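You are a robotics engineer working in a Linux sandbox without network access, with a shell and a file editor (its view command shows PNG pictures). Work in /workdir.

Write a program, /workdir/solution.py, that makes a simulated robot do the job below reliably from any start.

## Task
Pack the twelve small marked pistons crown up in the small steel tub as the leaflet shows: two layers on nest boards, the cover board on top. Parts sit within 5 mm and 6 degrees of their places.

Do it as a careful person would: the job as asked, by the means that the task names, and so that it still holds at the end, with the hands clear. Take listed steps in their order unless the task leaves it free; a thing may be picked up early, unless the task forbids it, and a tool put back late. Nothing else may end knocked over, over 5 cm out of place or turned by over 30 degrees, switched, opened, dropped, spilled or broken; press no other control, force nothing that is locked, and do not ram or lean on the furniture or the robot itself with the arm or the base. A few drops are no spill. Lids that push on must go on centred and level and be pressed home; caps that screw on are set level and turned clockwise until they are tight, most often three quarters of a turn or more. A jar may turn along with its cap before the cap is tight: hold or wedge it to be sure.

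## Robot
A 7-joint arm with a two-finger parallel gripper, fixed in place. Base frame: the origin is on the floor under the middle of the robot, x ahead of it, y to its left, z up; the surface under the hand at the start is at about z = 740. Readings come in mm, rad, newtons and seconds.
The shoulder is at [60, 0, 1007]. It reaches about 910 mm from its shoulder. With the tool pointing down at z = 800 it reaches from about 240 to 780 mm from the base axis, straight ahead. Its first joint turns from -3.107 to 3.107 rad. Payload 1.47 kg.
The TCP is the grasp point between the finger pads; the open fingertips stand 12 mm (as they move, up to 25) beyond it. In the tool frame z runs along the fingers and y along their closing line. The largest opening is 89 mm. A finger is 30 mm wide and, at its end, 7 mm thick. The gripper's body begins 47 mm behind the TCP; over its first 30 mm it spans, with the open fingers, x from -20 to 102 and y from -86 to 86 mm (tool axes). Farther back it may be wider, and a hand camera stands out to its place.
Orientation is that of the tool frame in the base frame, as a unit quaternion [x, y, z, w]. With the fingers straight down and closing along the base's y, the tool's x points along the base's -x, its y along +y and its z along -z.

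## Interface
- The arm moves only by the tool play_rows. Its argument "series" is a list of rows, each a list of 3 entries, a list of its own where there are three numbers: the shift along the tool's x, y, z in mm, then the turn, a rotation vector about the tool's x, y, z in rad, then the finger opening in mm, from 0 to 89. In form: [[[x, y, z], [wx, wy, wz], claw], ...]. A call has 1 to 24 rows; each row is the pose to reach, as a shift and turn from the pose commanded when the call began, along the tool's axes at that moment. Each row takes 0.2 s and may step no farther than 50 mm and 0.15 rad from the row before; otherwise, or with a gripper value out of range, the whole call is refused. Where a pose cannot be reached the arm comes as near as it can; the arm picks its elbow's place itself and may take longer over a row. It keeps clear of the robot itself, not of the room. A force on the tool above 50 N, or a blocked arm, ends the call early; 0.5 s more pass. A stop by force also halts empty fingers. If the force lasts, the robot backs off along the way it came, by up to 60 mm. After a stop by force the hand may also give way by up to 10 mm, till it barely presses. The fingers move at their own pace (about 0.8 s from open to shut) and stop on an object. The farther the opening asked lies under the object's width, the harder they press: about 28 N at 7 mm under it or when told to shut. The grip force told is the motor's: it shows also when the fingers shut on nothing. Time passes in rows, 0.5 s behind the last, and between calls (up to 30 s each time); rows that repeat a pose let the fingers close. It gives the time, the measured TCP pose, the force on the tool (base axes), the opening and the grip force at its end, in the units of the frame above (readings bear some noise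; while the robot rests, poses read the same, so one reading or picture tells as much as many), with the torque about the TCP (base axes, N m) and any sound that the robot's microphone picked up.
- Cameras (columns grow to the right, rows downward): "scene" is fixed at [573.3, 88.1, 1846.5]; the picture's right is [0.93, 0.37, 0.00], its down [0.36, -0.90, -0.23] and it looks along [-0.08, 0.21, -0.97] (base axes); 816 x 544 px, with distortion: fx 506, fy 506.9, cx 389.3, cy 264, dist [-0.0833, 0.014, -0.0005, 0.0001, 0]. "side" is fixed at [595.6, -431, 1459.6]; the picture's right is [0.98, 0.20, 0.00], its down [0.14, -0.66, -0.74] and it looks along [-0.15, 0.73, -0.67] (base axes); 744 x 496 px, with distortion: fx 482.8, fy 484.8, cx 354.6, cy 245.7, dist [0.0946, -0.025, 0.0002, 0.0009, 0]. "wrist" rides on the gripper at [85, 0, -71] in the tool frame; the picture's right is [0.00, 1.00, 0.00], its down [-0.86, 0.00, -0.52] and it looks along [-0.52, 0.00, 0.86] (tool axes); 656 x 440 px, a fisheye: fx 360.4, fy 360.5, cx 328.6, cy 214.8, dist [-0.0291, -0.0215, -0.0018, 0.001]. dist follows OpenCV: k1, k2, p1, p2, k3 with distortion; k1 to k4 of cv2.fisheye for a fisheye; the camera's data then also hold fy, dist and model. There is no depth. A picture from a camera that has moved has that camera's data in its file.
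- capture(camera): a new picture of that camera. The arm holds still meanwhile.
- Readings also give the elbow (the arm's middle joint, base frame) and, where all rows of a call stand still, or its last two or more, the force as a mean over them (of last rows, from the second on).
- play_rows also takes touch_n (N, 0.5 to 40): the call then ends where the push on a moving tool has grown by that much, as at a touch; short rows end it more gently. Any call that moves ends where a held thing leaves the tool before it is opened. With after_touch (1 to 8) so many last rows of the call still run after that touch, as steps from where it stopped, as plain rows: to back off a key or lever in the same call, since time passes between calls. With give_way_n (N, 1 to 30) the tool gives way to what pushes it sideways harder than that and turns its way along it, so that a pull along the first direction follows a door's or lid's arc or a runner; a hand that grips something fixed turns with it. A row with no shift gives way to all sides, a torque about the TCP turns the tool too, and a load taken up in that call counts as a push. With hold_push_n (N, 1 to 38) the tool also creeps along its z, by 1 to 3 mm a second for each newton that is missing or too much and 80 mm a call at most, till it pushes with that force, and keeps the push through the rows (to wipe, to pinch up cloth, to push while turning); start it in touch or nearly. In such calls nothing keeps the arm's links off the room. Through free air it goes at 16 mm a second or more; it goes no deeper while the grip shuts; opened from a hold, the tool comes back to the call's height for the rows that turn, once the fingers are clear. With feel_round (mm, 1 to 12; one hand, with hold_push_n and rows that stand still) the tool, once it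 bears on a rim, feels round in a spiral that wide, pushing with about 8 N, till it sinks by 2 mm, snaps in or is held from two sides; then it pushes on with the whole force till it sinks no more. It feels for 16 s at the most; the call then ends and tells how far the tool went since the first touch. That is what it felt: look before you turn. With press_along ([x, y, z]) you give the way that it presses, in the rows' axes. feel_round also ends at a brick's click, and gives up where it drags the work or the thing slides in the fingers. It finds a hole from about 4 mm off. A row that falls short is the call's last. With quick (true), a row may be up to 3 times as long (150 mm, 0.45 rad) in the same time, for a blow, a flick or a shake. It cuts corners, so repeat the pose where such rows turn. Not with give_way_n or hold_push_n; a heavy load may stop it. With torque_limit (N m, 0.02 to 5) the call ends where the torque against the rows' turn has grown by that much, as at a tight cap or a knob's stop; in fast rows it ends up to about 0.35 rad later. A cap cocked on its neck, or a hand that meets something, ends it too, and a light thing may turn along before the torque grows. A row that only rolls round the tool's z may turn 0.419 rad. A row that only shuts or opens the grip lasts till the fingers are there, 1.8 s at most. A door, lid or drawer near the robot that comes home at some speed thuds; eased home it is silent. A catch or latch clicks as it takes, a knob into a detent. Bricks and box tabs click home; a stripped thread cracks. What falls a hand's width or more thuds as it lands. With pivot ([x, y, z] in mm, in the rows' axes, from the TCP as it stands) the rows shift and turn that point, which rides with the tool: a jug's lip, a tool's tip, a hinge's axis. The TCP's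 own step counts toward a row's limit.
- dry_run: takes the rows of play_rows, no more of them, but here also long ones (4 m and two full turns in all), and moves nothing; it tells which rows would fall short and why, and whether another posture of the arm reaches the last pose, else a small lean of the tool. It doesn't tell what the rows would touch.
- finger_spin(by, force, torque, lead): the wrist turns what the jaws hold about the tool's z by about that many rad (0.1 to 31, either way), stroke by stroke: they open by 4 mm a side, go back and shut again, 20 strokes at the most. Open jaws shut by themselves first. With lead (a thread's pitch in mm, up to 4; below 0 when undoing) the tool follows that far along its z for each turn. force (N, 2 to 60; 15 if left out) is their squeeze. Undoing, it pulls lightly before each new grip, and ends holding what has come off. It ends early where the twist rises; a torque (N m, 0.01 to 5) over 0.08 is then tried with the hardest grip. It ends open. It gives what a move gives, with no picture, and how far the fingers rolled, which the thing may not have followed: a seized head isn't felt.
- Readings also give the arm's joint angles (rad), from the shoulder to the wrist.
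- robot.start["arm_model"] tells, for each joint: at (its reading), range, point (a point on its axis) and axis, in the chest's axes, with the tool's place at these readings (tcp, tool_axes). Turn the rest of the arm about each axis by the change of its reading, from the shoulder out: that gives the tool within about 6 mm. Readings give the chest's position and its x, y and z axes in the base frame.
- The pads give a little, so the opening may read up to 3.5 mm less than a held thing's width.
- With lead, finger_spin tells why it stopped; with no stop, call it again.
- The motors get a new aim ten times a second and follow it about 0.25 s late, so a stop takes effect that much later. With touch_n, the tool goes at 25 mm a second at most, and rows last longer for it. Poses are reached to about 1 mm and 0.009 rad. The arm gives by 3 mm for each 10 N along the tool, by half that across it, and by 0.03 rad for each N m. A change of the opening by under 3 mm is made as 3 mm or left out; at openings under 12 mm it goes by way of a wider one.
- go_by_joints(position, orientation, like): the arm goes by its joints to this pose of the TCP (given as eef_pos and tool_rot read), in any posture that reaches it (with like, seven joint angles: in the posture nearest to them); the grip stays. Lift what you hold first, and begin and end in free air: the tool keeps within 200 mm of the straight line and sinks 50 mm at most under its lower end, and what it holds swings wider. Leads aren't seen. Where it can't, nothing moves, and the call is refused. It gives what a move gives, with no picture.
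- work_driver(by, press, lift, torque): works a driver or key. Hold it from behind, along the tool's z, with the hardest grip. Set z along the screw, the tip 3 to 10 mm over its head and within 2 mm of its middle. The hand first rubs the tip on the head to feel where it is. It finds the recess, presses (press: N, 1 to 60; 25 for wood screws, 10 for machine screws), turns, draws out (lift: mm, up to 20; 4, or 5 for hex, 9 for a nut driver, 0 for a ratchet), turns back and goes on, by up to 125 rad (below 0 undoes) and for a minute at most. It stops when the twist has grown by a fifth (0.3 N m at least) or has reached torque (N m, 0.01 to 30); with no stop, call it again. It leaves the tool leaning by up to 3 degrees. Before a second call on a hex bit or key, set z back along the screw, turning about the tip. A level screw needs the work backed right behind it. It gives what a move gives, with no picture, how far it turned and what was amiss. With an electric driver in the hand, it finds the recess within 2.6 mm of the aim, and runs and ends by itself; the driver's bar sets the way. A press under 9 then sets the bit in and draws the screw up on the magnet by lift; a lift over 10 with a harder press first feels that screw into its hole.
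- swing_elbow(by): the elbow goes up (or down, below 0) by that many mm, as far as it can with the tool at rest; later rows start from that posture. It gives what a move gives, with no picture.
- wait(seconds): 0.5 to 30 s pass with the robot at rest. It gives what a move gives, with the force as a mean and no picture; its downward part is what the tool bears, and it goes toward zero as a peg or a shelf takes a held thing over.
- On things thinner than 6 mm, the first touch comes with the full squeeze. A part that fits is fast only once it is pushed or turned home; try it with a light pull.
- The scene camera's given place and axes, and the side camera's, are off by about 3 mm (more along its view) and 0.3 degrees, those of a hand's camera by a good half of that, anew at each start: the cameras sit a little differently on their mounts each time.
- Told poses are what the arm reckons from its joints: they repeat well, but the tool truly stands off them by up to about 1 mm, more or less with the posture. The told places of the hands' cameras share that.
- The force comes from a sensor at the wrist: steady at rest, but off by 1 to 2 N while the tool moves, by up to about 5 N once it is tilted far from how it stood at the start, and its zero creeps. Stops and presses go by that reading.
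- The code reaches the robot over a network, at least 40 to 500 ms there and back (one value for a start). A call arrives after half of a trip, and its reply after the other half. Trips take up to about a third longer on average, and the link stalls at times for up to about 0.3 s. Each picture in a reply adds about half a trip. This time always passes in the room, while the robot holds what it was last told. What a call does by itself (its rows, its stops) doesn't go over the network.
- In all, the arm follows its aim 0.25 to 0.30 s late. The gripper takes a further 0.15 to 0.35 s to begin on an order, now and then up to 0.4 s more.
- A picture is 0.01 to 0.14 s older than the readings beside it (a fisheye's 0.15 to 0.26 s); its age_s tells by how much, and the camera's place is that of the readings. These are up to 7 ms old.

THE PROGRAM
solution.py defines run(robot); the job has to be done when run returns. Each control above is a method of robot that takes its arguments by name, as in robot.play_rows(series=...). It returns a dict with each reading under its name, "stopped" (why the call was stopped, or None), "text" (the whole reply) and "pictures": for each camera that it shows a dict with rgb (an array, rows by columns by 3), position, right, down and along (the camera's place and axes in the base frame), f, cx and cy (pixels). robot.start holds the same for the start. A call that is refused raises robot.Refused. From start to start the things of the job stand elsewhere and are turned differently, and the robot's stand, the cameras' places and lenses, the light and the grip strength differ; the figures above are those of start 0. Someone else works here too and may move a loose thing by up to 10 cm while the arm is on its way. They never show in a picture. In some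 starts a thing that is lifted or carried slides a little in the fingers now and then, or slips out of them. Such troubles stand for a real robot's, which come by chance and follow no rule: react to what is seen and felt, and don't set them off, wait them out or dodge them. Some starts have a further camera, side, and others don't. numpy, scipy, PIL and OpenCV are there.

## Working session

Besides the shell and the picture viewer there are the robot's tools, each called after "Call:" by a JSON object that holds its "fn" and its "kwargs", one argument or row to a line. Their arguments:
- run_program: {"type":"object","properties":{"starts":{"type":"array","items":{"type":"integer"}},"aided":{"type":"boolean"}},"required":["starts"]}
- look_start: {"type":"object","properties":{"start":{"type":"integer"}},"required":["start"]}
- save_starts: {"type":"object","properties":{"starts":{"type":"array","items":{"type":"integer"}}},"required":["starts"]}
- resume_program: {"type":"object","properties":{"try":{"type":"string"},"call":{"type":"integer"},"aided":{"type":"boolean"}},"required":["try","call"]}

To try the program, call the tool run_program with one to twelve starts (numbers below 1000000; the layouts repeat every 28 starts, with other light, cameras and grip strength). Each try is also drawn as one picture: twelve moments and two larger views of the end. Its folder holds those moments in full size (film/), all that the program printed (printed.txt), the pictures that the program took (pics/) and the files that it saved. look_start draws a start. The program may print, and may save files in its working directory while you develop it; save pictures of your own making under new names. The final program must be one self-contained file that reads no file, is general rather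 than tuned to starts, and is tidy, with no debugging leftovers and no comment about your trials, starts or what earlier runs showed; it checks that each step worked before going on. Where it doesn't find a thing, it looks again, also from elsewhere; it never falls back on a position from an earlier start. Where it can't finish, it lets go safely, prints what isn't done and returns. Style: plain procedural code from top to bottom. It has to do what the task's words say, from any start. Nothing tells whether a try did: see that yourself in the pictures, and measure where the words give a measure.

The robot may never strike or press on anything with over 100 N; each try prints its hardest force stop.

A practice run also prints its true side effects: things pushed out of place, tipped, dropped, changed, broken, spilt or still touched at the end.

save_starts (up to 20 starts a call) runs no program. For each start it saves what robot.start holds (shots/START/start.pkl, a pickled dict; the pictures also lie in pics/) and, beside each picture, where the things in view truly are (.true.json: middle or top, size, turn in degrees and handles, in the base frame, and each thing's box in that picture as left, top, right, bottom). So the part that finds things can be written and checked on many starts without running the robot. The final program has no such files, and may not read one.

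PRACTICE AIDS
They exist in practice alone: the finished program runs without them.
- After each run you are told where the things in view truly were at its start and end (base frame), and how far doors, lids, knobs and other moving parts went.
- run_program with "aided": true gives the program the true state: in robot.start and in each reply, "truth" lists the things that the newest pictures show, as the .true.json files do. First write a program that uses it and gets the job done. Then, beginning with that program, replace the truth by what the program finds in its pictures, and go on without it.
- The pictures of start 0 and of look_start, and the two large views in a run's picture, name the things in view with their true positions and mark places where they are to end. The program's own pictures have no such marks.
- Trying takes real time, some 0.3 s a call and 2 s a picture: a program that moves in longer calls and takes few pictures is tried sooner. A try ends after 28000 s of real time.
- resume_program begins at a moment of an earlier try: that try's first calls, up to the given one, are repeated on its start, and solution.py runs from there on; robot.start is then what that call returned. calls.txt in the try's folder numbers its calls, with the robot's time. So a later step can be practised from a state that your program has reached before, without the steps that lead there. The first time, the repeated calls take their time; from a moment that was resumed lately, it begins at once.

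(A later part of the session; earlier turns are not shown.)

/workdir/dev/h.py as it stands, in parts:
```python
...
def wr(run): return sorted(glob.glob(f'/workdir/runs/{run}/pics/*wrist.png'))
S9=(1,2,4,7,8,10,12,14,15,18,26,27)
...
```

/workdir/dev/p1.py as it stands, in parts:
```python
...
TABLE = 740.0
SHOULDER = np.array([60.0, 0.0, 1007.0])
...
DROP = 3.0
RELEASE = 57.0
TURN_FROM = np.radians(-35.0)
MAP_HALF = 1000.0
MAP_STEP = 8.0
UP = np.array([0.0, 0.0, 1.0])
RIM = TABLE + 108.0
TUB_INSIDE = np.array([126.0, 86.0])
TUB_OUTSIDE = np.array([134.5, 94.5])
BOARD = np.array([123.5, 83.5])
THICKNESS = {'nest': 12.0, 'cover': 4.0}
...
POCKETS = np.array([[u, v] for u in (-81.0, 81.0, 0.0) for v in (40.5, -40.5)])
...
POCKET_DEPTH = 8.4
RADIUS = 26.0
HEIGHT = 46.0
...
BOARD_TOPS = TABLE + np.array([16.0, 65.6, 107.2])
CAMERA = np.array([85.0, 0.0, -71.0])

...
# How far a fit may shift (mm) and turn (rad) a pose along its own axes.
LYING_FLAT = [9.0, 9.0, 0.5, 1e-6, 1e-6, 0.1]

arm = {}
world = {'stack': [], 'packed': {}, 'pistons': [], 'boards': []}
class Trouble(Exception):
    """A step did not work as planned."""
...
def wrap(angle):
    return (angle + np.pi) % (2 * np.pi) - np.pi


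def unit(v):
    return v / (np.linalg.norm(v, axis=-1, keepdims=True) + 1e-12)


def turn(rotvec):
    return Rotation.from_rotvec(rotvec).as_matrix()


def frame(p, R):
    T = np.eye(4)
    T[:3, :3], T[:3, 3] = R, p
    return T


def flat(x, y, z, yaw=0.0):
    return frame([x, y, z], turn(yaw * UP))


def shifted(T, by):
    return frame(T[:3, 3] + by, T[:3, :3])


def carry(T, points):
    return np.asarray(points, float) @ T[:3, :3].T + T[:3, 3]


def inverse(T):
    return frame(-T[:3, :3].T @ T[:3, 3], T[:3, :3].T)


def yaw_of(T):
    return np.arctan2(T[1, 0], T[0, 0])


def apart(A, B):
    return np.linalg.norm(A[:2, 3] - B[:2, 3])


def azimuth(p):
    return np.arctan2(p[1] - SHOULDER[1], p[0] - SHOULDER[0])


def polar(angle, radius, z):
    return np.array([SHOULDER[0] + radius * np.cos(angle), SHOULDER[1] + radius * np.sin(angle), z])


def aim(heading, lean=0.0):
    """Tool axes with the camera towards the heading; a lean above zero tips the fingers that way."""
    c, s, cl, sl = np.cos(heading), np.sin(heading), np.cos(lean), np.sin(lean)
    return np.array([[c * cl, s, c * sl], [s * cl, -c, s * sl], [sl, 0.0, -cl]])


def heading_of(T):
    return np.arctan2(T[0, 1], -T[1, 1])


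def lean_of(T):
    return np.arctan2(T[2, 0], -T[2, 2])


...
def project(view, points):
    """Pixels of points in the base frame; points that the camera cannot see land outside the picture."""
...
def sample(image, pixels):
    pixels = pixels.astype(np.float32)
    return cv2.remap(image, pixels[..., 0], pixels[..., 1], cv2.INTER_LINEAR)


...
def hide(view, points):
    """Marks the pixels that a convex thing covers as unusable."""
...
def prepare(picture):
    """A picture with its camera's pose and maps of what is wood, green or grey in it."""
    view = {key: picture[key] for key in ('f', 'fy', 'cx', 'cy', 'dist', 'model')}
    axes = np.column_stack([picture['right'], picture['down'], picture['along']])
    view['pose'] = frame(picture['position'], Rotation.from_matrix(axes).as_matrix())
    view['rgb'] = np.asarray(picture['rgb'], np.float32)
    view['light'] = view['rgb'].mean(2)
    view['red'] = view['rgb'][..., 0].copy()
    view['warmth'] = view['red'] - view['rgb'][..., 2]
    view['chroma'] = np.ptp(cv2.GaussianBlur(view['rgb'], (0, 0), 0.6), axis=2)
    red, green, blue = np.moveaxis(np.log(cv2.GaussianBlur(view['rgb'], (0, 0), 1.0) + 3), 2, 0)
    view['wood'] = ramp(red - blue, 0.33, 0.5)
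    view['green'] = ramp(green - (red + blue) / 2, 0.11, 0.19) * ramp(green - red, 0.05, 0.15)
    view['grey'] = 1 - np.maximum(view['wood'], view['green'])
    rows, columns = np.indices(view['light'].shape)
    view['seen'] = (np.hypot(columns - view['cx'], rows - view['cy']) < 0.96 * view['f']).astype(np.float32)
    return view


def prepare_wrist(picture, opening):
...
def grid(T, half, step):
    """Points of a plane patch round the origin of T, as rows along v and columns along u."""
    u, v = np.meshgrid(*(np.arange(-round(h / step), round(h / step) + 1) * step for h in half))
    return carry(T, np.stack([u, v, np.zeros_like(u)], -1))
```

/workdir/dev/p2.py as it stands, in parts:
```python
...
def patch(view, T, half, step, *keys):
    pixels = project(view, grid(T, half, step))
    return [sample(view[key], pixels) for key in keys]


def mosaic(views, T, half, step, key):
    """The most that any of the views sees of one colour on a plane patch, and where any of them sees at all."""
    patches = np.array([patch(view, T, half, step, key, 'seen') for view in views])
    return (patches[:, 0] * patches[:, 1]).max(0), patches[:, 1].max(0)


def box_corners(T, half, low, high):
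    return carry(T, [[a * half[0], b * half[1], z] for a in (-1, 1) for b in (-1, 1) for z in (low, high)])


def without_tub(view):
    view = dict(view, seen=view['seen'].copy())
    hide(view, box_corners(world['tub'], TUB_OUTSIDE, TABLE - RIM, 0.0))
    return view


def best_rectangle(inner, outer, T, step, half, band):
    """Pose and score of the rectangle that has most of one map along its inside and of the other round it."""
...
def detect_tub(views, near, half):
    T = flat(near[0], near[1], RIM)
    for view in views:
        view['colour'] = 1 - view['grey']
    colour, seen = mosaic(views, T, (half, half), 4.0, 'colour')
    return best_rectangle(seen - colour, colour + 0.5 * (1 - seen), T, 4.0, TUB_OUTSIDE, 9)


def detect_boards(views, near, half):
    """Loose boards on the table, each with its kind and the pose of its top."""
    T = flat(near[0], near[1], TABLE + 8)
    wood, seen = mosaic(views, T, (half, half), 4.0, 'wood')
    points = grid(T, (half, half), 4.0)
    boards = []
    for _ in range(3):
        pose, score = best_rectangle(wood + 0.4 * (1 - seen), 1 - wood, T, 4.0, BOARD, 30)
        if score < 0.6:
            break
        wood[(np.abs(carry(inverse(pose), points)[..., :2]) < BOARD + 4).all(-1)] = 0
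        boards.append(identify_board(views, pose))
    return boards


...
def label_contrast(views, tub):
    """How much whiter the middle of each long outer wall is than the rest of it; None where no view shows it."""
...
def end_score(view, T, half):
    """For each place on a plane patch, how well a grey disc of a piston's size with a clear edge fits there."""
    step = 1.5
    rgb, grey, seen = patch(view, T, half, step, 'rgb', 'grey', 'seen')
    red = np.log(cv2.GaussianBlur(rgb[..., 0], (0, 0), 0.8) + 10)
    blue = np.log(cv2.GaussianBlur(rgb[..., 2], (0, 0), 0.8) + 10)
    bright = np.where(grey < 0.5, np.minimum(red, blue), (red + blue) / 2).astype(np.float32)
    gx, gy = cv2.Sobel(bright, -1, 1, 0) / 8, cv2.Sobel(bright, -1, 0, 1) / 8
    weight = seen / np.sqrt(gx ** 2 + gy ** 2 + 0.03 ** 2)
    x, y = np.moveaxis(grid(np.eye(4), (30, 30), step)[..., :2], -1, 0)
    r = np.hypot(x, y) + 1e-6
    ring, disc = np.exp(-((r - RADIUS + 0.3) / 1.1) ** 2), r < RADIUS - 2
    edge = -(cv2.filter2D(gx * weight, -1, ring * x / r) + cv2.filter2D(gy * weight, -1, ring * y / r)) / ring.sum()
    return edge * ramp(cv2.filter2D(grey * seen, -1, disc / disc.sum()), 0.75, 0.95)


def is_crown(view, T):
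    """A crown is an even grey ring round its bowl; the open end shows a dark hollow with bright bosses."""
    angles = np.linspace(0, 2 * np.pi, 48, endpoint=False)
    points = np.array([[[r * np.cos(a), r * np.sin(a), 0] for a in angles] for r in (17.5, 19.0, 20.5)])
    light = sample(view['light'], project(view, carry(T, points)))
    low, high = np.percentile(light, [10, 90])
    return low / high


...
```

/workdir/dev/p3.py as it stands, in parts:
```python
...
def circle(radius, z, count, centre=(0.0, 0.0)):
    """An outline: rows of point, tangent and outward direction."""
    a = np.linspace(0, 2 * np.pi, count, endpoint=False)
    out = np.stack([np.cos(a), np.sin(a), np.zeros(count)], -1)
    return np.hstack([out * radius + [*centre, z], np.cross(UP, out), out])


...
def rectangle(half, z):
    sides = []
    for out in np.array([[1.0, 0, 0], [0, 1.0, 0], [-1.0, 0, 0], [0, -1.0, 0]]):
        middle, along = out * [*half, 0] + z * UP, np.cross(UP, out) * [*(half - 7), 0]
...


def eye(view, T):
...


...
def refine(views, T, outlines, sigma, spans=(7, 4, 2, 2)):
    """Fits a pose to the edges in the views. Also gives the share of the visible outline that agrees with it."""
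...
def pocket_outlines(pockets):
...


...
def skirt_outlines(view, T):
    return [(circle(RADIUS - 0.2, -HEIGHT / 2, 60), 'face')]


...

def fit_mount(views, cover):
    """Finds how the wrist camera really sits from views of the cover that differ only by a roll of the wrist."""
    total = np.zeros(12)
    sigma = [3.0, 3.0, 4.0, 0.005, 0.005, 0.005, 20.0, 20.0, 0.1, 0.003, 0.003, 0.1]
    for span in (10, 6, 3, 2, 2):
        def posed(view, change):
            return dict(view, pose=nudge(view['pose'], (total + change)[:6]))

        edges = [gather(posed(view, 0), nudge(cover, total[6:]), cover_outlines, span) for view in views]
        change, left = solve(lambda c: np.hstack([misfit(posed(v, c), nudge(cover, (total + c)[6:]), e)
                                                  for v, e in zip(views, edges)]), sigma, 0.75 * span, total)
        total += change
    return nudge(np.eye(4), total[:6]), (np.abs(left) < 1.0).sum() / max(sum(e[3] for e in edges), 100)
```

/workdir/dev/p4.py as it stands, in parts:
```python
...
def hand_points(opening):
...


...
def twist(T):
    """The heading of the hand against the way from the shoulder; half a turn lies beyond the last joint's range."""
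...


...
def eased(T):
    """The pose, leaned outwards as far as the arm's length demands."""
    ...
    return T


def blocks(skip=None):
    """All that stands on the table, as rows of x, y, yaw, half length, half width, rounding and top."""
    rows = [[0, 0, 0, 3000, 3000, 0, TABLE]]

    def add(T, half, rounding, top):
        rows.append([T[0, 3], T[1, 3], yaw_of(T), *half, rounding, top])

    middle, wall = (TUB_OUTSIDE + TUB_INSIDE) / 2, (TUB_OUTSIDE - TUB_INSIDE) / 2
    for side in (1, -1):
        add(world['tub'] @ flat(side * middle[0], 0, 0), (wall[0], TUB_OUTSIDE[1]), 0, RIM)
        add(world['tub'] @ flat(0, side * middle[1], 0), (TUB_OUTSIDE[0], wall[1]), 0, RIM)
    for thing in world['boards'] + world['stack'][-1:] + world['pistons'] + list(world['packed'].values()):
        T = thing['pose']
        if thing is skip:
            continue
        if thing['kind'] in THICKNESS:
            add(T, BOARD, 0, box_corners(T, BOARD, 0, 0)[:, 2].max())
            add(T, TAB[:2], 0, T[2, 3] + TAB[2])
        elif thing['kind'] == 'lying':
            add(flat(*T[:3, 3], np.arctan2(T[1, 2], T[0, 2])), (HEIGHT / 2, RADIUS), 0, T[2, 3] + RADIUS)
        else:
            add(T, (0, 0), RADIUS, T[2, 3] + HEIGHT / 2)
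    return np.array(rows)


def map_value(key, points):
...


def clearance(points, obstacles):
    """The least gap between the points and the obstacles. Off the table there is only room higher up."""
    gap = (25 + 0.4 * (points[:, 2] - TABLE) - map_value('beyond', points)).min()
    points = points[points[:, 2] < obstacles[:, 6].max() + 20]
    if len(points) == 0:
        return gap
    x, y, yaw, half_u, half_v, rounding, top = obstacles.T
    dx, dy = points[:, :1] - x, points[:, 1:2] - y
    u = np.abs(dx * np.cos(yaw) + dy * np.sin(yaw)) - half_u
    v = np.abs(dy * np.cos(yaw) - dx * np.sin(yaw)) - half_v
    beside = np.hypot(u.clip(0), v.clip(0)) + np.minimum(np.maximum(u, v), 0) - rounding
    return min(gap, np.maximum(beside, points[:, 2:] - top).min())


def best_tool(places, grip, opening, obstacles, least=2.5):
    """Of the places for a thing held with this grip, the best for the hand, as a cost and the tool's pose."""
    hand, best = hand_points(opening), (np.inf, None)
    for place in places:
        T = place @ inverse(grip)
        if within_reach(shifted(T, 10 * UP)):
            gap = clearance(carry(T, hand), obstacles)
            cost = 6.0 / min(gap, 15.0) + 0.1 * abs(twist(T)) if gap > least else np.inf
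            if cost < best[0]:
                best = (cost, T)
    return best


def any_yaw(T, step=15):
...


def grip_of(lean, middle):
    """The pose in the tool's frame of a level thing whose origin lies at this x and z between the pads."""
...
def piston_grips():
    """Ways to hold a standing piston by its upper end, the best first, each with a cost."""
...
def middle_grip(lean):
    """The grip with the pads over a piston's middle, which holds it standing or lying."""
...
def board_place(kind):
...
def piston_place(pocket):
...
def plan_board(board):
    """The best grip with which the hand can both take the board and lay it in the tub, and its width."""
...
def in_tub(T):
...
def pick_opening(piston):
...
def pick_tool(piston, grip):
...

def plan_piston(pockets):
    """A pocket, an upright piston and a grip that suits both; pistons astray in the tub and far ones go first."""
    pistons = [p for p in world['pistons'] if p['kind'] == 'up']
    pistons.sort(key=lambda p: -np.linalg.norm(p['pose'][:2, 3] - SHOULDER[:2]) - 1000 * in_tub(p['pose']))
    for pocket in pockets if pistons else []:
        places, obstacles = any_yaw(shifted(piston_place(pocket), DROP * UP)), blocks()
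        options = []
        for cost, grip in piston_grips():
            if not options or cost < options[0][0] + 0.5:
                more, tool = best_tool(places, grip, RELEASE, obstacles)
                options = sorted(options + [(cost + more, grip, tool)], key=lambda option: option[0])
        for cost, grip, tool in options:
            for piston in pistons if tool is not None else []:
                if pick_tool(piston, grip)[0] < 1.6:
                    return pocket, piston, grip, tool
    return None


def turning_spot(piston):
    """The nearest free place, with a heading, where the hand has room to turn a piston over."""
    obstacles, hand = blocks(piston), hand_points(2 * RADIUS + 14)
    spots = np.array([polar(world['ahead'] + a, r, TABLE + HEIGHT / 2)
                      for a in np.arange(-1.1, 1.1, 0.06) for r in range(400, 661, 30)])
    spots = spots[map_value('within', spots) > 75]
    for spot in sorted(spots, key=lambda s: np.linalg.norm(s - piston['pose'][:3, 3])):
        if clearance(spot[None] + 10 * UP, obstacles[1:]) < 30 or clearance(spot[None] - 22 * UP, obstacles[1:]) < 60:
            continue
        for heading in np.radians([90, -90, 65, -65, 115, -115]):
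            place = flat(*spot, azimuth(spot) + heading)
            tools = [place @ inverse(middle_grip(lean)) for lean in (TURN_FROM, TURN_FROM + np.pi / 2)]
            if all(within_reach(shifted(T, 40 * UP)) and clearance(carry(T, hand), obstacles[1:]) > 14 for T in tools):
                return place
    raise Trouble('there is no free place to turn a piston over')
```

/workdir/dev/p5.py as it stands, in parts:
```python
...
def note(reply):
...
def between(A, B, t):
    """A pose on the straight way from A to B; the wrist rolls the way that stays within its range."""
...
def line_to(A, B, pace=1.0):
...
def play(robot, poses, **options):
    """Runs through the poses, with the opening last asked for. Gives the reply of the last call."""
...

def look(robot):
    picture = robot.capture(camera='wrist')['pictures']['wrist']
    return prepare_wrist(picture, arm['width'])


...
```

```bash
cd /workdir; python3 - <<'EOF'
s=open('dev/p2.py').read()
a=s.index('def is_crown')
s=s[:a]+'''def end_kind(view, T):
    """A crown is an even grey ring round its bowl; the open end shows a dark hollow with bright bosses."""
    points = np.array([circle(radius, HEIGHT / 2, 48)[:, :3] for radius in (17.5, 19.0, 20.5)])
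    low, high = np.percentile(sample(view['light'], project(view, carry(T, points))), [10, 90])
    return 'up' if low > 0.52 * high else 'down'


def detect_standing(view, T, half):
    """Standing pistons whose middles lie near a plane patch."""
    score = end_score(view, shifted(T, HEIGHT / 2 * UP), half)
    points = grid(T, half, 1.5)
    pistons = []
    while score.max() > 0.5:
        point = points[np.unravel_index(score.argmax(), score.shape)]
        score[np.linalg.norm(points - point, axis=-1) < 40] = 0
        kind = end_kind(view, flat(*point))
        pose, share = refine([view], flat(*point), END_OUTLINES[kind], STANDING, (3, 2, 2))
        if share > 0.7 and map_value('beyond', point[None])[0] < 25:
            pistons.append({'kind': kind, 'pose': pose, 'steepness': unit(eye(view, pose))[2]})
    return pistons


def hide_piston(view, T):
    hide(view, carry(T, np.vstack([circle(RADIUS, end * HEIGHT / 2, 24)[:, :3] for end in (1, -1)])))


def map_table(views):
    """Stores for every place how far it lies within the table, and how far beyond it as seen from the robot."""
    T, half = flat(*SHOULDER[:2], TABLE), (MAP_HALF, MAP_HALF)
    table = (mosaic(views, T, half, MAP_STEP, 'green')[0] + mosaic(views, T, half, MAP_STEP, 'wood')[0]) > 0.5
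    table = cv2.morphologyEx(table.astype(np.uint8), cv2.MORPH_OPEN, np.ones((3, 3), np.uint8))
    corners = (box_corners(world['tub'], TUB_OUTSIDE + 10, 0, 0)[:, :2] - SHOULDER[:2] + MAP_HALF) / MAP_STEP
    cv2.fillConvexPoly(table, cv2.convexHull(corners.astype(np.int32)), 1)
    outline = max(cv2.findContours(table, cv2.RETR_EXTERNAL, cv2.CHAIN_APPROX_NONE)[0], key=cv2.contourArea)
    table = cv2.fillPoly(np.zeros_like(table), [outline], 1)
    table = cv2.morphologyEx(table, cv2.MORPH_CLOSE, cv2.getStructuringElement(cv2.MORPH_ELLIPSE, (25, 25)))
    world['within'] = cv2.distanceTransform(table, cv2.DIST_L2, 5) * MAP_STEP
    for cell in outline[:, 0]:
        cv2.line(table, (len(table) // 2,) * 2, cell.tolist(), 1, 3)
    world['beyond'] = cv2.distanceTransform(1 - table, cv2.DIST_L2, 5) * MAP_STEP
'''
s=s.replace("""    for view in views:
        view['colour'] = 1 - view['grey']
""","")
s=s.replace("""def without_tub(view):
    view = dict(view, seen=view['seen'].copy())
""","""def copy_of(view):
    return dict(view, seen=view['seen'].copy())


def without_tub(view):
    view = copy_of(view)
""")
s=s.replace("best_rectangle(wood + 0.4 * (1 - seen), 1 - wood, T, 4.0, BOARD, 30)","best_rectangle(wood + 0.5 * (1 - seen), 1 - wood, T, 4.0, BOARD, 30)")
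s=s.replace("if score < 0.6:","if score < 0.56:")
s=s.replace("rgb, grey, seen = patch(view, T, half, step, 'rgb', 'grey', 'seen')","rgb, colour, seen = patch(view, T, half, step, 'rgb', 'colour', 'seen')").replace("np.where(grey < 0.5,","np.where(colour > 0.5,").replace("cv2.filter2D(grey * seen,","cv2.filter2D((1 - colour) * seen,")
open('dev/p2.py','w').write(s)
s=open('dev/p1.py').read()
s=s.replace("view['grey'] = 1 - np.maximum(view['wood'], view['green'])","view['colour'] = np.maximum(view['wood'], view['green'])")
s=s.replace("LYING_FLAT = [9.0, 9.0, 0.5, 1e-6, 1e-6, 0.1]\n","""LEVEL = [9.0, 9.0, 1.0, 1e-6, 1e-6, 0.1]
STANDING = [5.0, 5.0, 4.0, 1e-6, 1e-6, 1e-6]
ANYHOW = [9.0, 9.0, 9.0, 0.08, 0.08, 0.08]
""")
s=s.replace("CAMERA = np","CEILING = RIM + 30.0\nCAMERA = np",1)
open('dev/p1.py','w').write(s)
s=open('dev/p3.py').read()
s=s.replace("circle(RADIUS - 0.2, -HEIGHT / 2, 60)","circle(RADIUS - 0.2, HEIGHT / 2, 60)")
s=s.replace("def fit_mount","""END_OUTLINES = {'up': crown_outlines, 'down': skirt_outlines}
BOARD_OUTLINES = {'nest': nest_outlines, 'cover': cover_outlines}


def fit_mount""")
open('dev/p3.py','w').write(s)

s=open('dev/p4.py').read()
a=s.index('def plan_piston'); b=s.index('def turning_spot')
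s=s[:a]+'''def pocket_options(place, obstacles, slack):
    """The best grips for setting a piston in a pocket, as cost, grip and the tool's pose."""
    places, options = any_yaw(shifted(place, DROP * UP)), []
    for cost, grip in piston_grips():
        if not options or cost + 0.4 < options[0][0] + slack:
            more, tool = best_tool(places, grip, RELEASE, obstacles)
            options = sorted(options + [(cost + more, grip, tool)], key=lambda option: option[0])
    return [option for option in options if option[0] < options[0][0] + slack]


def plan_piston(pockets):
    """A pocket, an upright piston and a grip that suits both; pistons astray in the tub and far ones go first."""
    pistons = [p for p in world['pistons'] if p['kind'] == 'up']
    pistons.sort(key=lambda p: -np.linalg.norm(p['pose'][:2, 3] - SHOULDER[:2]) - 1000 * in_tub(p['pose']))
    for pocket in pockets if pistons else []:
        for _, grip, tool in pocket_options(piston_place(pocket), blocks(), 1.0):
            for piston in pistons:
                if pick_tool(piston, grip)[0] < 1.6:
                    return pocket, piston, grip, tool
    return None


def plan_pull():
    """How far the tub has to come nearer for the hand to reach well into all its corners."""
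    tub, best = world['tub'], (np.inf, 0.0)
    towards = unit((SHOULDER - tub[:3, 3]) * [1, 1, 0])
    foot = np.vstack([rectangle(TUB_OUTSIDE - 4, TABLE - RIM)[:, :3], box_corners(np.eye(4), TUB_OUTSIDE - 4, -108, -108)])
    for pull in (0.0, 15.0, 25.0, 35.0, 44.0):
        if pull and clearance(carry(shifted(tub, pull * towards - 20 * UP), foot), blocks()[5:], False) < 3:
            break
        moved = shifted(tub, pull * towards)
        places = [moved @ flat(u, v, BOARD_TOPS[0] + HEIGHT / 2 - POCKET_DEPTH - RIM) for u, v in POCKETS[:4]]
        worst = max(min([9.0] + [o[0] for o in pocket_options(p, blocks(tub=moved)[:5], 0.01)]) for p in places)
        best = min(best, (worst, pull))
        if worst < 2.4:
            break
    return best[1] * towards


'''+s[b:]
s=s.replace("def blocks(skip=None):\n    \"\"\"All that stands on the table,","def blocks(skip=None, tub=None):\n    \"\"\"The table, the tub's four walls and all else,")
s=s.replace("""    for side in (1, -1):
        add(world['tub'] @ flat(side * middle[0], 0, 0), (wall[0], TUB_OUTSIDE[1]), 0, RIM)
        add(world['tub'] @ flat(0, side * middle[1], 0)""","""    tub = world['tub'] if tub is None else tub
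    for side in (1, -1):
        add(tub @ flat(side * middle[0], 0, 0), (wall[0], TUB_OUTSIDE[1]), 0, RIM)
        add(tub @ flat(0, side * middle[1], 0)""")
a=s.index('def clearance'); b=s.index('def best_tool')
s=s[:a]+'''def gaps(points, obstacles):
    """How far each point is beside each obstacle, and how far above it."""
    x, y, yaw, half_u, half_v, rounding, top = obstacles.T
    dx, dy = points[:, :1] - x, points[:, 1:2] - y
    u = np.abs(dx * np.cos(yaw) + dy * np.sin(yaw)) - half_u
    v = np.abs(dy * np.cos(yaw) - dx * np.sin(yaw)) - half_v
    return np.hypot(u.clip(0), v.clip(0)) + np.minimum(np.maximum(u, v), 0) - rounding, points[:, 2:] - top


def clearance(points, obstacles):
    """The least gap between the points and the obstacles. Off the table there is only room higher up."""
    room = (25 + 0.4 * (points[:, 2] - TABLE) - map_value('beyond', points)).min()
    return np.maximum(*gaps(points[points[:, 2] < obstacles[:, 6].max() + 20], obstacles)).min(initial=room)


'''+s[b:]
s=s.replace("""    foot = np.vstack([rectangle(TUB_OUTSIDE - 4, TABLE - RIM)[:, :3], box_corners(np.eye(4), TUB_OUTSIDE - 4, -108, -108)])
""","""    foot = np.vstack([rectangle(TUB_INSIDE + 4, 0.0)[:, :3], box_corners(np.eye(4), TUB_INSIDE + 4, 0, 0)])
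""")
s=s.replace("""        if pull and clearance(carry(shifted(tub, pull * towards - 20 * UP), foot), blocks()[5:], False) < 3:
            break
        moved = shifted(tub, pull * towards)
""","""        moved = shifted(tub, pull * towards)
        if pull and gaps(carry(moved, foot), blocks()[5:])[0].min() < 3:
            break
""")
s=s.replace("""    spots = spots[map_value('within', spots) > 75]
""","""    spots = spots[(map_value('within', spots) > 75) & (gaps(spots, obstacles[1:])[0].min(1) > 60)]
""")
s=s.replace("""        if clearance(spot[None] + 10 * UP, obstacles[1:]) < 30 or clearance(spot[None] - 22 * UP, obstacles[1:]) < 60:
            continue
""","""        if in_tub(flat(*spot)):
            continue
""")
open('dev/p4.py','w').write(s)

s=open('dev/p5.py').read()
a=s.index('def look(robot)')
s=s[:a]+'''def glide(robot, poses):
    """Moves through free air along the poses."""
    path = [arm['tool']]
    for T in poses:
        path += line_to(path[-1], T)
    stopped = play(robot, path[1:])['stopped']
    if stopped:
        raise Trouble(f'a move was stopped: {stopped}')
    check_hold()


def raised(T):
    """The pose, eased and lifted so far that the hand and its load pass over all things on the table."""
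    points = hand_points(arm['width'])[::3]
    if arm['load']:
        points = np.vstack([points, carry(arm['load']['grip'], arm['load']['corners'])])
    for _ in range(3):
        T = eased(shifted(T, max(CEILING - carry(T, points)[:, 2].min(), 0) * UP))
    return T


def plumb(T, low, high):
    """Poses straight above T, from one height over it to another."""
    return [eased(shifted(T, h * UP)) for h in np.linspace(low, high, int(abs(high - low) / 30) + 2)]


def travel(robot, goal):
    """Goes straight up, then across to the goal or, if that lies low, to a place above it."""
    start, rise = arm['tool'], raised(arm['tool'])[2, 3] - arm['tool'][2, 3]
    poses = plumb(start, 0, rise)[1:] + plumb(start, rise, rise)[:1] if rise > 3 else [start]
    goal = raised(goal)
    glide(robot, poses + [raised(T) for T in line_to(poses[-1], goal, 0.9)] + [goal])


def come_down(robot, goal, height):
    """Goes over the goal and down to that height above it."""
    top = raised(goal)[2, 3] - goal[2, 3]
    glide(robot, [raised(T) for T in line_to(arm['tool'], raised(goal), 0.9)]
          + plumb(goal, top, top)[:1] + plumb(goal, top, min(height, top)))


def feel_down(robot, goal, step, force):
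    """Goes on to the goal in short steps and stops at a touch. Tells how far above the goal the hand ends."""
    start = arm['tool']
    count = int(np.linalg.norm(goal[:3, 3] - start[:3, 3]) / step) + 1
    play(robot, [eased(between(start, goal, (k + 1) / count)) for k in range(count)], touch_n=force)
    check_hold()
    return arm['tool'][2, 3] - goal[2, 3]


def set_fingers(robot, opening):
    arm['opening'] = float(opening)
    play(robot, [arm['tool']])
    if opening > arm['width'] + 3:
        note(robot.wait(seconds=0.6))


def grasp(robot, thing, grip, width):
    """Shuts the fingers on a thing of that width and makes it the hand's load."""
    set_fingers(robot, max(width - 12, 0))
    if arm['width'] > width + 2.5:
        note(robot.wait(seconds=0.6))
    if not width - 3.5 < arm['width'] < width + 2.5:
        raise Trouble(f'the fingers shut to {arm["width"]} mm instead of {width} mm')
    if thing['kind'] in THICKNESS:
        corners = box_corners(np.eye(4), BOARD, -THICKNESS[thing['kind']], 0)
    else:
        corners = np.vstack([circle(RADIUS, end * HEIGHT / 2, 12)[:, :3] for end in (1, -1)])
    arm['load'] = {'kind': thing['kind'], 'grip': grip, 'width': arm['width'], 'corners': corners, 'origin': arm['tool']}


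def check_hold():
    if arm['load'] and arm['width'] < arm['load']['width'] - 3:
        raise Trouble('the load has left the fingers')


def release(robot, margin):
    width, arm['load'] = arm['load']['width'], None
    set_fingers(robot, width + margin)


def look(robot):
    return prepare_wrist(robot.capture(camera='wrist')['pictures']['wrist'], arm['width'])


def look_down(robot, point, height, back=0.0):
    """A picture straight down from that height, taken from over a point or so far nearer to the robot."""
    R = aim(azimuth(point), np.radians(31))
    lens = np.array([point[0], point[1], height]) - polar(azimuth(point), back, 0) + SHOULDER * [1, 1, 0]
    travel(robot, frame(lens - R @ CAMERA, R))
    return look(robot)


def viewing(T, point):
    """The pose, raised and shifted so that the camera sees the point ahead of the fingers and their load."""
    for _ in range(3):
        T = raised(T)
        lens, ray = carry(T, CAMERA), T[:3, :3] @ [-np.sin(0.2), 0, np.cos(0.2)]
        T = shifted(T, point - lens - ray * (point[2] - lens[2]) / ray[2])
    return T
'''
open('dev/p5.py','w').write(s)
EOF
cat > dev/p6.py <<'EOF'
# ---------------------------------------------------------------- taking stock

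def begin(robot):
    """Finds from the scene camera where the table is and brings the hand over it."""
    note(robot.start)
    camera = inverse(arm['tool']) @ prepare(robot.start['pictures']['wrist'])['pose']
    arm.update(camera=camera, mount=np.eye(4), opening=14.0, load=None)
    T, half = flat(*SHOULDER[:2], TABLE), (800, 800)
    green = mosaic([prepare(robot.start['pictures']['scene'])], T, half, 8.0, 'green')[0]
    places = grid(T, half, 8.0)[..., :2] - SHOULDER[:2]
    radius = np.linalg.norm(places, axis=-1)
    x, y = unit(places)[(green > 0.5) & (radius > 350) & (radius < 800)].sum(0)
    ahead = world['ahead'] = np.arctan2(y, x)
    R = aim(ahead, np.radians(31))
    note(robot.go_by_joints(position=polar(ahead, 560, 1140).tolist(), like=[ahead, 0.0, 0.0, 1.3, 0.0, 1.0, 0.0],
                            orientation=Rotation.from_matrix(R).as_quat().tolist()))


def set_tub(pose):
    """Takes a new pose of the tub, keeping its label side, and moves what lies in it along."""
    if 'tub' in world:
        if abs(wrap(yaw_of(pose) - yaw_of(world['tub']))) > np.pi / 2:
            pose = pose @ flat(0, 0, 0, np.pi)
        for thing in world['stack'] + list(world['packed'].values()):
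            thing['pose'] = pose @ inverse(world['tub']) @ thing['pose']
    world['tub'] = pose


def wanted():
    """How many boards and pistons are not yet packed."""
    layers = len(world['stack'])
    return 3 - layers, 0 if layers == 3 else 12 - 6 * max(layers - 1, 0) - len(world['packed'])


def survey(robot):
    """Looks over the table, from more places as long as something is missing, and lists the loose things."""
    arm['opening'] = 14.0
    views, found, middle = [], [], polar(world['ahead'], 520, 0)
    for side, radius in ((0.5, 590), (0, 610), (-0.5, 610), (-0.3, 760), (-0.75, 480), (0, 450), (0.8, 480), (0.35, 740)):
        views.append(look_down(robot, polar(world['ahead'] + side, radius, 0), 1250))
        if len(views) < 3:
            continue
        tub, score = detect_tub(views, middle, 450)
        if score < 0.5:
            continue
        set_tub(flat(*refine(views, tub, tub_outlines, LEVEL)[0][:2, 3], RIM, yaw_of(tub)))
        map_table(views)
        outside = [without_tub(view) for view in views]
        world['boards'] = detect_boards(outside, middle, 620)
        for view in outside[len(found):]:
            found.append(detect_standing(view, flat(*view['pose'][:2, 3], TABLE + HEIGHT / 2), (420, 420)))
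        world['pistons'] = [p for p in world['pistons'] if in_tub(p['pose'])]
        for piston in sorted(sum(found, []), key=lambda p: -p['steepness']):
            if all(apart(piston['pose'], other['pose']) > 40 for other in world['pistons']):
                world['pistons'].append(piston)
        if len(world['boards']) >= wanted()[0] and len(world['pistons']) >= wanted()[1]:
            break
    if 'tub' not in world:
        raise Trouble('the tub is not to be seen')
    print(f'{len(world["boards"])} loose boards and {len(world["pistons"])} loose pistons in {len(views)} views')
    return views


def calibrate(robot):
    """Measures how the wrist camera sits on the hand, with the cover board as a target."""
    covers = [board['pose'] for board in world['boards'] if board['kind'] == 'cover']
    if not covers:
        raise Trouble('the cover board is not to be seen')
    views = []
    for roll in (-2.1, 0.0, 2.1):
        travel(robot, frame([*covers[0][:2, 3], CEILING + 26], aim(azimuth(covers[0][:3, 3]) + roll)))
        views.append(look(robot))
    mount, share = fit_mount(views, covers[0])
    if share < 0.6:
        raise Trouble('the cover board is not where it was')
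    arm['mount'] = arm['mount'] @ mount
    world['calibrated'] = True


def find_label(robot, views):
    """Turns the tub's pose so that the wall with the label lies towards -v."""
    for attempt in range(3):
        front, back = label_contrast(views, world['tub'])
        if front or back:
            in_front = front > back if front and back else front > 1.4 if front else back < 1.4
            world['tub'] = world['tub'] @ flat(0, 0, 0, 0.0 if in_front else np.pi)
            world['labelled'] = True
            return
        places = carry(world['tub'], [[0, side * (230 + 30 * attempt), 0] for side in (1, -1)])
        views = [look_down(robot, min(places, key=lambda p: np.linalg.norm(p - SHOULDER)), 1200)]
    raise Trouble('the label of the tub is not to be seen')


def look_into_tub(robot):
    for _ in range(3):
        view = look_down(robot, world['tub'][:3, 3], 1140, 50)
        pose, share = refine([view], world['tub'], tub_outlines, LEVEL)
        if share > 0.6 and apart(pose, world['tub']) < 20:
            set_tub(flat(*pose[:2, 3], RIM, yaw_of(pose)))
            return view
        set_tub(detect_tub([view], world['tub'][:3, 3], 280)[0])
    raise Trouble('the tub cannot be made out')


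def wood_share(view, T, half):
    wood, seen = patch(view, T, half, 2.0, 'wood', 'seen')
    return (wood * seen).sum() / max(seen.sum(), 1.0)


def check_board(view):
    """Adds the next board to the stack if it lies in the tub as it should."""
    kind = 'cover' if len(world['stack']) == 2 else 'nest'
    place = board_place(kind)
    if wood_share(view, place, BOARD - 25) < 0.75:
        return
    pose, share = refine([view], place, BOARD_OUTLINES[kind], [3.0, 3.0, 4.0, 0.03, 0.03, 0.03])
    miss = np.abs(box_corners(pose, BOARD, 0, 0) - box_corners(place, BOARD, 0, 0)).max()
    print(f'{kind}: share {share:.2f} miss {miss:.1f}', np.round((inverse(place) @ pose)[:3, 3], 1))
    if share > 0.6 and miss < 5:
        world['stack'].append({'kind': kind, 'pose': flat(*pose[:3, 3], yaw_of(pose))})
        world['packed'] = {}


def check_pockets(view):
    """Sorts the pistons in the tub into packed and astray, and gives the pockets that are free."""
    nest, rest = world['stack'][-1], copy_of(view)
    pistons = detect_standing(view, shifted(nest['pose'], (HEIGHT / 2 - POCKET_DEPTH + 2) * UP), TUB_INSIDE + 10)
    for piston in pistons:
        hide_piston(rest, piston['pose'])
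    nest['pose'] = refine([rest], nest['pose'], nest_outlines, [2.0, 2.0, 0.01, 1e-6, 1e-6, 0.01], (4, 2, 2))[0]
    world['packed'], world['pistons'] = {}, [p for p in world['pistons'] if not in_tub(p['pose'])]
    notes = []
    for piston in pistons:
        misses = [piston['pose'][:3, 3] - piston_place(k)[:3, 3] for k in range(len(POCKETS))]
        pocket = int(np.argmin(np.linalg.norm(misses, axis=1)))
        notes.append((pocket, np.round(misses[pocket], 1).tolist()))
        if piston['kind'] == 'up' and np.hypot(*misses[pocket][:2]) < 2.8 and misses[pocket][2] < 3.5:
            world['packed'][pocket] = piston
        else:
            world['pistons'].append(piston)
    print('   ', sorted(notes))
    return [k for k, centre in enumerate(POCKETS)
            if k not in world['packed'] and wood_share(rest, nest['pose'] @ flat(*centre, 0), (20, 20)) > 0.8]


def inspect_tub(robot):
    """Looks what lies in the tub, and gives the free pockets."""
    view = look_into_tub(robot)
    if len(world['stack']) < 3 and len(world['packed']) == (6 if world['stack'] else 0):
        check_board(view)
    return check_pockets(view) if len(world['stack']) in (1, 2) else []


# ---------------------------------------------------------------- handling

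def forget(key, thing):
    world[key] = [other for other in world[key] if other is not thing]


def take(robot, thing, tool, width):
    """Comes down on a thing with the fingers open and grasps it."""
    come_down(robot, tool, 50)
    if feel_down(robot, tool, 5.0, 5) > 3:
        raise Trouble('the fingers met something on their way down')
    grasp(robot, thing, inverse(arm['tool']) @ thing['pose'], width)


def pull_tub(robot, by):
    """Takes the tub by its near wall and draws it towards the robot."""
    walls = [world['tub'] @ flat(0, 0, 0, k * np.pi / 2) @ flat(0, TUB_INSIDE[1 - k % 2] + 4, 0) for k in range(4)]
    wall = min(walls, key=lambda T: np.linalg.norm(T[:3, 3] - SHOULDER))
    tool = best_tool(any_yaw(wall, 180), grip_of(0.0, (0.0, 4.0)), 30.0, blocks()[:1])[1]
    if tool is None:
        raise Trouble('the wall of the tub is out of reach')
    arm['opening'] = 30.0
    travel(robot, tool)
    if feel_down(robot, tool, 5.0, 5) > 3:
        raise Trouble('the fingers met something at the wall of the tub')
    set_fingers(robot, 0)
    feel_down(robot, shifted(arm['tool'], by), 4.0, 30)
    set_fingers(robot, 30)
    set_tub(shifted(world['tub'], (arm['tool'][:3, 3] - tool[:3, 3]) * [1, 1, 0]))


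def measure_board_in_hand(robot):
    view, load = look(robot), arm['load']
    pose, share = refine([view], view['tool'] @ load['grip'], BOARD_OUTLINES[load['kind']],
                         [3.0, 3.0, 3.0, 0.04, 0.04, 0.03], (14, 8, 4, 2, 2))
    grip = inverse(view['tool']) @ pose
    d = inverse(load['grip']) @ grip
    print(f'  in hand {share:.2f}', np.round(d[:3, 3], 1), np.round(np.degrees(Rotation.from_matrix(d[:3, :3]).as_rotvec()), 1))
    if share < 0.5:
        raise Trouble('the board cannot be made out in the hand')
    load['grip'] = grip
    return pose


def pack_board(robot):
    """Lays the next board in the tub."""
    kind = 'cover' if len(world['stack']) == 2 else 'nest'
    boards = [board for board in world['boards'] if board['kind'] == kind]
    if not boards:
        raise Trouble(f'no {kind} board is to be seen')
    board = min(boards, key=lambda b: plan_board(b)[0])
    arm['opening'] = 26.0
    view = look_down(robot, board['pose'][:3, 3], 1060, 40)
    board['pose'], share = refine([without_tub(view)], board['pose'], BOARD_OUTLINES[kind], LEVEL, (12, 7, 4, 2, 2))
    if share < 0.6:
        raise Trouble(f'the {kind} board is not where it was')
    cost, grip, width, goal = plan_board(board)
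    if goal is None or cost == np.inf:
        raise Trouble(f'the {kind} board is out of reach')
    place = goal @ grip
    print(f'{kind}: lean {np.degrees(lean_of(goal)):.0f} width {width} share {share:.2f}')
    arm['opening'] = width + 20
    take(robot, board, board['pose'] @ inverse(grip), width)
    travel(robot, goal)
    measure_board_in_hand(robot)
    goal = place @ inverse(arm['load']['grip'])
    come_down(robot, goal, RIM + 8 + THICKNESS[kind] - place[2, 3])
    feel_down(robot, shifted(goal, 5 * UP), 5.0, 6)
    left = feel_down(robot, shifted(goal, -2 * UP), 1.2, 3)
    pose = measure_board_in_hand(robot)
    miss = np.abs(box_corners(pose, BOARD, 0, 0) - box_corners(place, BOARD, 0, 0))[:, 2].max()
    print(f'  left {left:.1f} miss {miss:.1f}')
    if miss > 5:
        raise Trouble(f'the {kind} board did not go down into the tub')
    release(robot, 10)
    forget('boards', board)


def take_piston(robot, piston, grip):
    """Looks at a standing piston from close by and grasps it."""
    arm['opening'] = pick_opening(piston)
    tool = pick_tool(piston, grip)[1]
    travel(robot, viewing(tool, piston['pose'][:3, 3] + 30 * UP))
    view = look(robot)
    near = [p for p in detect_standing(view, piston['pose'], (45, 45)) if apart(p['pose'], piston['pose']) < 8]
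    if not near or near[0]['kind'] != piston['kind']:
        raise Trouble('a piston is not where it was')
    middle = near[0]['pose'][:3, 3]
    piston['pose'] = flat(*middle, heading_of(tool))
    take(robot, piston, piston['pose'] @ inverse(grip), 2 * RADIUS)


def aim_at_pocket(robot, pocket, tool):
    """Measures the held piston and the pocket in one picture, and gives the tool's pose with the piston seated."""
    nest, load = world['stack'][-1], arm['load']
    travel(robot, viewing(tool, carry(nest['pose'], [*POCKETS[pocket], 0])))
    view = look(robot)
    pose, share = refine([view], view['tool'] @ load['grip'], upright_outlines,
                         [3.0, 1.0, 5.0, 0.005, 0.05, 1e-6], (14, 8, 4, 2, 2))
    d = inverse(view['tool'] @ load['grip']) @ pose
    if share < 0.5:
        raise Trouble('the piston cannot be made out in the hand')
    load['grip'] = inverse(view['tool']) @ pose
    for T in [pose] + [piston['pose'] for piston in world['packed'].values()]:
        hide_piston(view, T)
    free = [centre for k, centre in enumerate(POCKETS) if k not in world['packed']]
    board = refine([view], nest['pose'], pocket_outlines(free), [3.0, 3.0, 0.01, 1e-6, 1e-6, 0.01], (6, 3, 2))[0]
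    board, seen = refine([view], board, pocket_outlines([POCKETS[pocket]]), [1.0, 1.0, 0.01, 1e-6, 1e-6, 1e-6], (2, 2))
    if seen < 0.55 or wood_share(view, board @ flat(*POCKETS[pocket], 0), (20, 20)) < 0.9:
        raise Trouble('the pocket is not where it was')
    print(f'  hand {share:.2f}', np.round(d[:3, 3], 1), np.round(np.degrees(Rotation.from_matrix(d[:3, :3]).as_rotvec()), 1),
          f'pocket {seen:.2f}', np.round((board - nest['pose'])[:2, 3], 1), end=' ')
    nest['pose'] = board
    place = flat(*piston_place(pocket)[:3, 3], heading_of(tool))
    return place @ inverse(load['grip'])


def pack_piston(robot, pocket, piston, grip, tool):
    """Sets an upright piston in a pocket."""
    print(f'pocket {pocket} lean {np.degrees(lean_of(tool)):.0f} tw {np.degrees(twist(tool)):.0f}', end='')
    take_piston(robot, piston, grip)
    seated = aim_at_pocket(robot, pocket, tool)
    come_down(robot, seated, HEIGHT + 8)
    if feel_down(robot, shifted(seated, (POCKET_DEPTH + 4) * UP), 5.0, 5) > 5:
        raise Trouble('the piston met something above its pocket')
    left = feel_down(robot, shifted(seated, DROP * UP), 1.0, 3)
    print(f'left {left:.1f}', np.round((arm['tool'] - seated)[:2, 3], 1), end=' ')
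    if left > 2.2:
        down = arm['tool'][:3, :3].T @ -UP
        reply = play(robot, [arm['tool']] * 2, hold_push_n=8, feel_round=3, press_along=down.tolist())
        print('FEEL', reply['stopped'], np.round((arm['tool'] - seated)[:3, 3], 1), end=' ')
        check_hold()
        if arm['tool'][2, 3] - seated[2, 3] > DROP + 2.2:
            raise Trouble('the piston did not go into its pocket')
    print()
    release(robot, RELEASE - 2 * RADIUS)
    forget('pistons', piston)


def set_down(robot, goal):
    """Lowers the load from a little above the goal until it stands."""
    if feel_down(robot, shifted(goal, 5 * UP), 5.0, 5) < 2:
        feel_down(robot, shifted(goal, -4 * UP), 1.2, 3)


def pitch(robot, place, first, last, lifts):
    """Leans the hand from one angle to another about the middle of a piston."""
    leans = np.linspace(first, last, int(abs(last - first) / 0.12) + 2)
    tools = [shifted(place, lifts * UP) @ inverse(middle_grip(lean)) for lean in leans]
    glide(robot, tools[:1] + tools)


def quarter_turn(robot, place, lean, lying):
    """With the fingers open round a piston at the place, tips it over by a quarter turn."""
    before, after = (shifted(place, (RADIUS - HEIGHT / 2) * k * UP) for k in (lying, not lying))
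    pitch(robot, before, lean, TURN_FROM, 0)
    grasp(robot, {'kind': 'lying'}, middle_grip(TURN_FROM), 2 * RADIUS)
    pitch(robot, place, TURN_FROM, TURN_FROM + np.pi / 2, 20)
    set_down(robot, after @ inverse(middle_grip(TURN_FROM + np.pi / 2)))
    release(robot, 12)


def prepare_piston(robot):
    """Brings a piston that cannot be packed as it stands to a free place and turns it crown up there."""
    grips = [grip for _, grip in piston_grips()]
    for piston in sorted(world['pistons'], key=lambda p: (not in_tub(p['pose']), p['kind'] == 'up')):
        grip = next((g for g in grips if pick_tool(piston, g)[0] < 1.2), None)
        if grip is not None:
            break
    else:
        raise Trouble('no piston can be taken')
    place = turning_spot(piston)
    print('prepare', piston['kind'], np.round(piston['pose'][:2, 3]), np.round(place[:2, 3]), round(np.degrees(wrap(yaw_of(place) - azimuth(place[:3, 3])))))
    take_piston(robot, piston, grip)
    goal = place @ inverse(arm['load']['grip'])
    travel(robot, goal)
    come_down(robot, goal, 30)
    set_down(robot, goal)
    release(robot, 12)
    if piston['kind'] == 'down':
        quarter_turn(robot, place, lean_of(goal), False)
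        quarter_turn(robot, place, TURN_FROM + np.pi / 2, True)
    piston.update(kind='up', pose=place)


def let_go(robot):
    """Puts back what the hand holds, opens it and lifts it clear."""
    load = arm['load']
    if load and arm['width'] > load['width'] - 3:
        travel(robot, load['origin'])
        come_down(robot, load['origin'], 50)
        set_down(robot, load['origin'])
    arm['load'] = None
    set_fingers(robot, min(arm['width'] + 7, 89))
    travel(robot, arm['tool'])


# ---------------------------------------------------------------- the job

def next_step(robot):
    """Looks into the tub and does the next step of the leaflet."""
    arm['opening'] = max(arm['opening'], RELEASE) if world['stack'] else 89.0
    free = inspect_tub(robot)
    if len(world['stack']) == 3:
        return
    if not world['stack'] and not world.get('pulled'):
        world['pulled'], by = True, plan_pull()
        if by.any():
            print('pull', by)
            return pull_tub(robot, by)
    if not world['stack'] or len(world['packed']) == 6:
        return pack_board(robot)
    plan = plan_piston(free)
    if plan:
        return pack_piston(robot, *plan)
    return prepare_piston(robot)


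def run(robot):
    begin(robot)
    troubles, unsure = 0, True
    for _ in range(70):
        try:
            if unsure:
                if troubles:
                    let_go(robot)
                views = survey(robot)
                if not world.get('labelled'):
                    find_label(robot, views)
                if not world.get('calibrated'):
                    calibrate(robot)
                unsure = False
            next_step(robot)
        except (Trouble, robot.Refused) as trouble:
            print('Trouble:', trouble)
            troubles, unsure = troubles + 1, True
        if len(world['stack']) == 3 or troubles > 3:
            break
    print('end', len(world['stack']), len(world['packed']), troubles)
EOF
cat > dev/t7.py <<'EOF'
exec(open('dev/h.py').read())
for s in S9:
    t=time.time()
    views=[load(p) for p in wr(f'009_start{s}')[1:4]]
    world.pop('tub',None); world['ahead']=azimuth(views[0]['pose'][:3,3]); middle=polar(world['ahead'],520,0)
    tub,sc=detect_tub(views,middle,450); set_tub(tub); map_table(views)
    outside=[without_tub(v) for v in views]
    world['boards']=detect_boards(outside,middle,620)
    found=[detect_standing(v,flat(*v['pose'][:2,3],763),(420,420)) for v in outside]
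    world['pistons']=[]
    for p in sorted(sum(found,[]),key=lambda p:-p['steepness']):
        if all(apart(p['pose'],o['pose'])>40 for o in world['pistons']): world['pistons'].append(p)
    world['stack']=[]
    pb=[plan_board(b) for b in world['boards']]
    print(s,round(sc,2),[b['kind'] for b in world['boards']],''.join(p['kind'][0] for p in world['pistons']),[round(p['pose'][2,3]) for p in world['pistons']],np.round(np.linalg.norm(plan_pull())),[(round(c,1),w,round(np.degrees(lean_of(g))) if g is not None else None) for c,_,w,g in pb],round(time.time()-t,1))
EOF
python3 dev/t7.py
```

```text
1 0.8 ['cover', 'nest', 'nest'] duuuduuuuud [771, 766, 766, 766, 771, 766, 765, 768, 765, 766, 773] 0.0 [(np.float64(1.6), np.float64(6.0), 0), (np.float64(1.0), np.float64(6.0), 0), (np.float64(1.4), np.float64(6.0), 16)] 8.0
2 0.75 ['cover', 'nest', 'nest'] duuuduuuudud [769, 762, 762, 763, 769, 762, 763, 762, 763, 770, 763, 770] 0.0 [(np.float64(1.4), np.float64(6.0), 0), (np.float64(1.1), np.float64(6.0), 8), (np.float64(1.1), np.float64(6.0), 8)] 7.9
4 0.7 ['nest', 'cover', 'nest'] dduuuuuuuud [770, 769, 764, 765, 763, 765, 763, 763, 764, 762, 771] 0.0 [(np.float64(2.3), np.float64(6.0), 40), (np.float64(1.4), np.float64(6.0), 0), (np.float64(1.1), np.float64(6.0), 8)] 8.3
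7 0.61 ['nest', 'nest', 'cover'] duuuuduudu [770, 762, 762, 761, 760, 769, 763, 761, 770, 761] 0.0 [(np.float64(1.1), np.float64(6.0), 0), (np.float64(1.1), np.float64(6.0), 0), (np.float64(1.6), np.float64(6.0), 0)] 8.7
8 0.67 ['cover', 'nest', 'nest'] uuduuuduud [764, 762, 769, 762, 763, 762, 769, 765, 762, 771] 0.0 [(np.float64(1.4), np.float64(6.0), 0), (np.float64(inf), np.float64(6.0), 0), (np.float64(0.9), np.float64(6.0), 0)] 7.6
10 0.83 ['nest', 'cover', 'nest'] dududuuuduuu [768, 763, 771, 762, 770, 764, 764, 763, 770, 763, 763, 767] 0.0 [(np.float64(1.6), np.float64(6.0), 24), (np.float64(1.6), np.float64(6.0), 0), (np.float64(1.8), np.float64(6.0), 32)] 8.7
12 0.94 ['cover', 'nest', 'nest'] uudduuuuud [767, 766, 772, 773, 766, 766, 767, 766, 768, 772] 0.0 [(np.float64(1.6), np.float64(6.0), 0), (np.float64(1.1), np.float64(6.0), 0), (np.float64(3.3), np.float64(30.0), 24)] 9.6
14 0.75 ['nest', 'cover', 'nest'] uuuuddduuudu [764, 762, 763, 765, 769, 769, 770, 764, 763, 763, 772, 765] 15.0 [(np.float64(1.8), np.float64(6.0), 32), (np.float64(1.6), np.float64(6.0), 0), (np.float64(2.8), np.float64(30.0), 16)] 13.7
15 0.6 ['nest', 'nest', 'cover'] uudduuuuudu [760, 760, 766, 768, 760, 760, 760, 760, 761, 767, 762] 0.0 [(np.float64(inf), np.float64(6.0), 0), (np.float64(1.0), np.float64(6.0), 0), (np.float64(1.6), np.float64(6.0), 0)] 9.4
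18 0.89 ['cover', 'nest', 'nest'] duuuududuu [771, 765, 767, 766, 765, 770, 766, 770, 766, 764] 0.0 [(np.float64(1.6), np.float64(6.0), 0), (np.float64(1.3), np.float64(6.0), 8), (np.float64(2.7), np.float64(30.0), 8)] 8.8
26 0.76 ['cover', 'nest', 'nest'] uduuuduududu [765, 772, 765, 765, 766, 771, 767, 765, 771, 764, 773, 768] 35.0 [(np.float64(2.2), np.float64(6.0), 24), (np.float64(1.7), np.float64(6.0), 24), (np.float64(inf), np.float64(6.0), None)] 20.3
27 0.77 ['cover', 'nest', 'nest'] uduuduuuudud [764, 771, 765, 765, 769, 764, 763, 764, 764, 770, 762, 772] 0.0 [(np.float64(1.4), np.float64(6.0), 0), (np.float64(1.5), np.float64(6.0), 24), (np.float64(2.9), np.float64(30.0), 16)] 8.5
```

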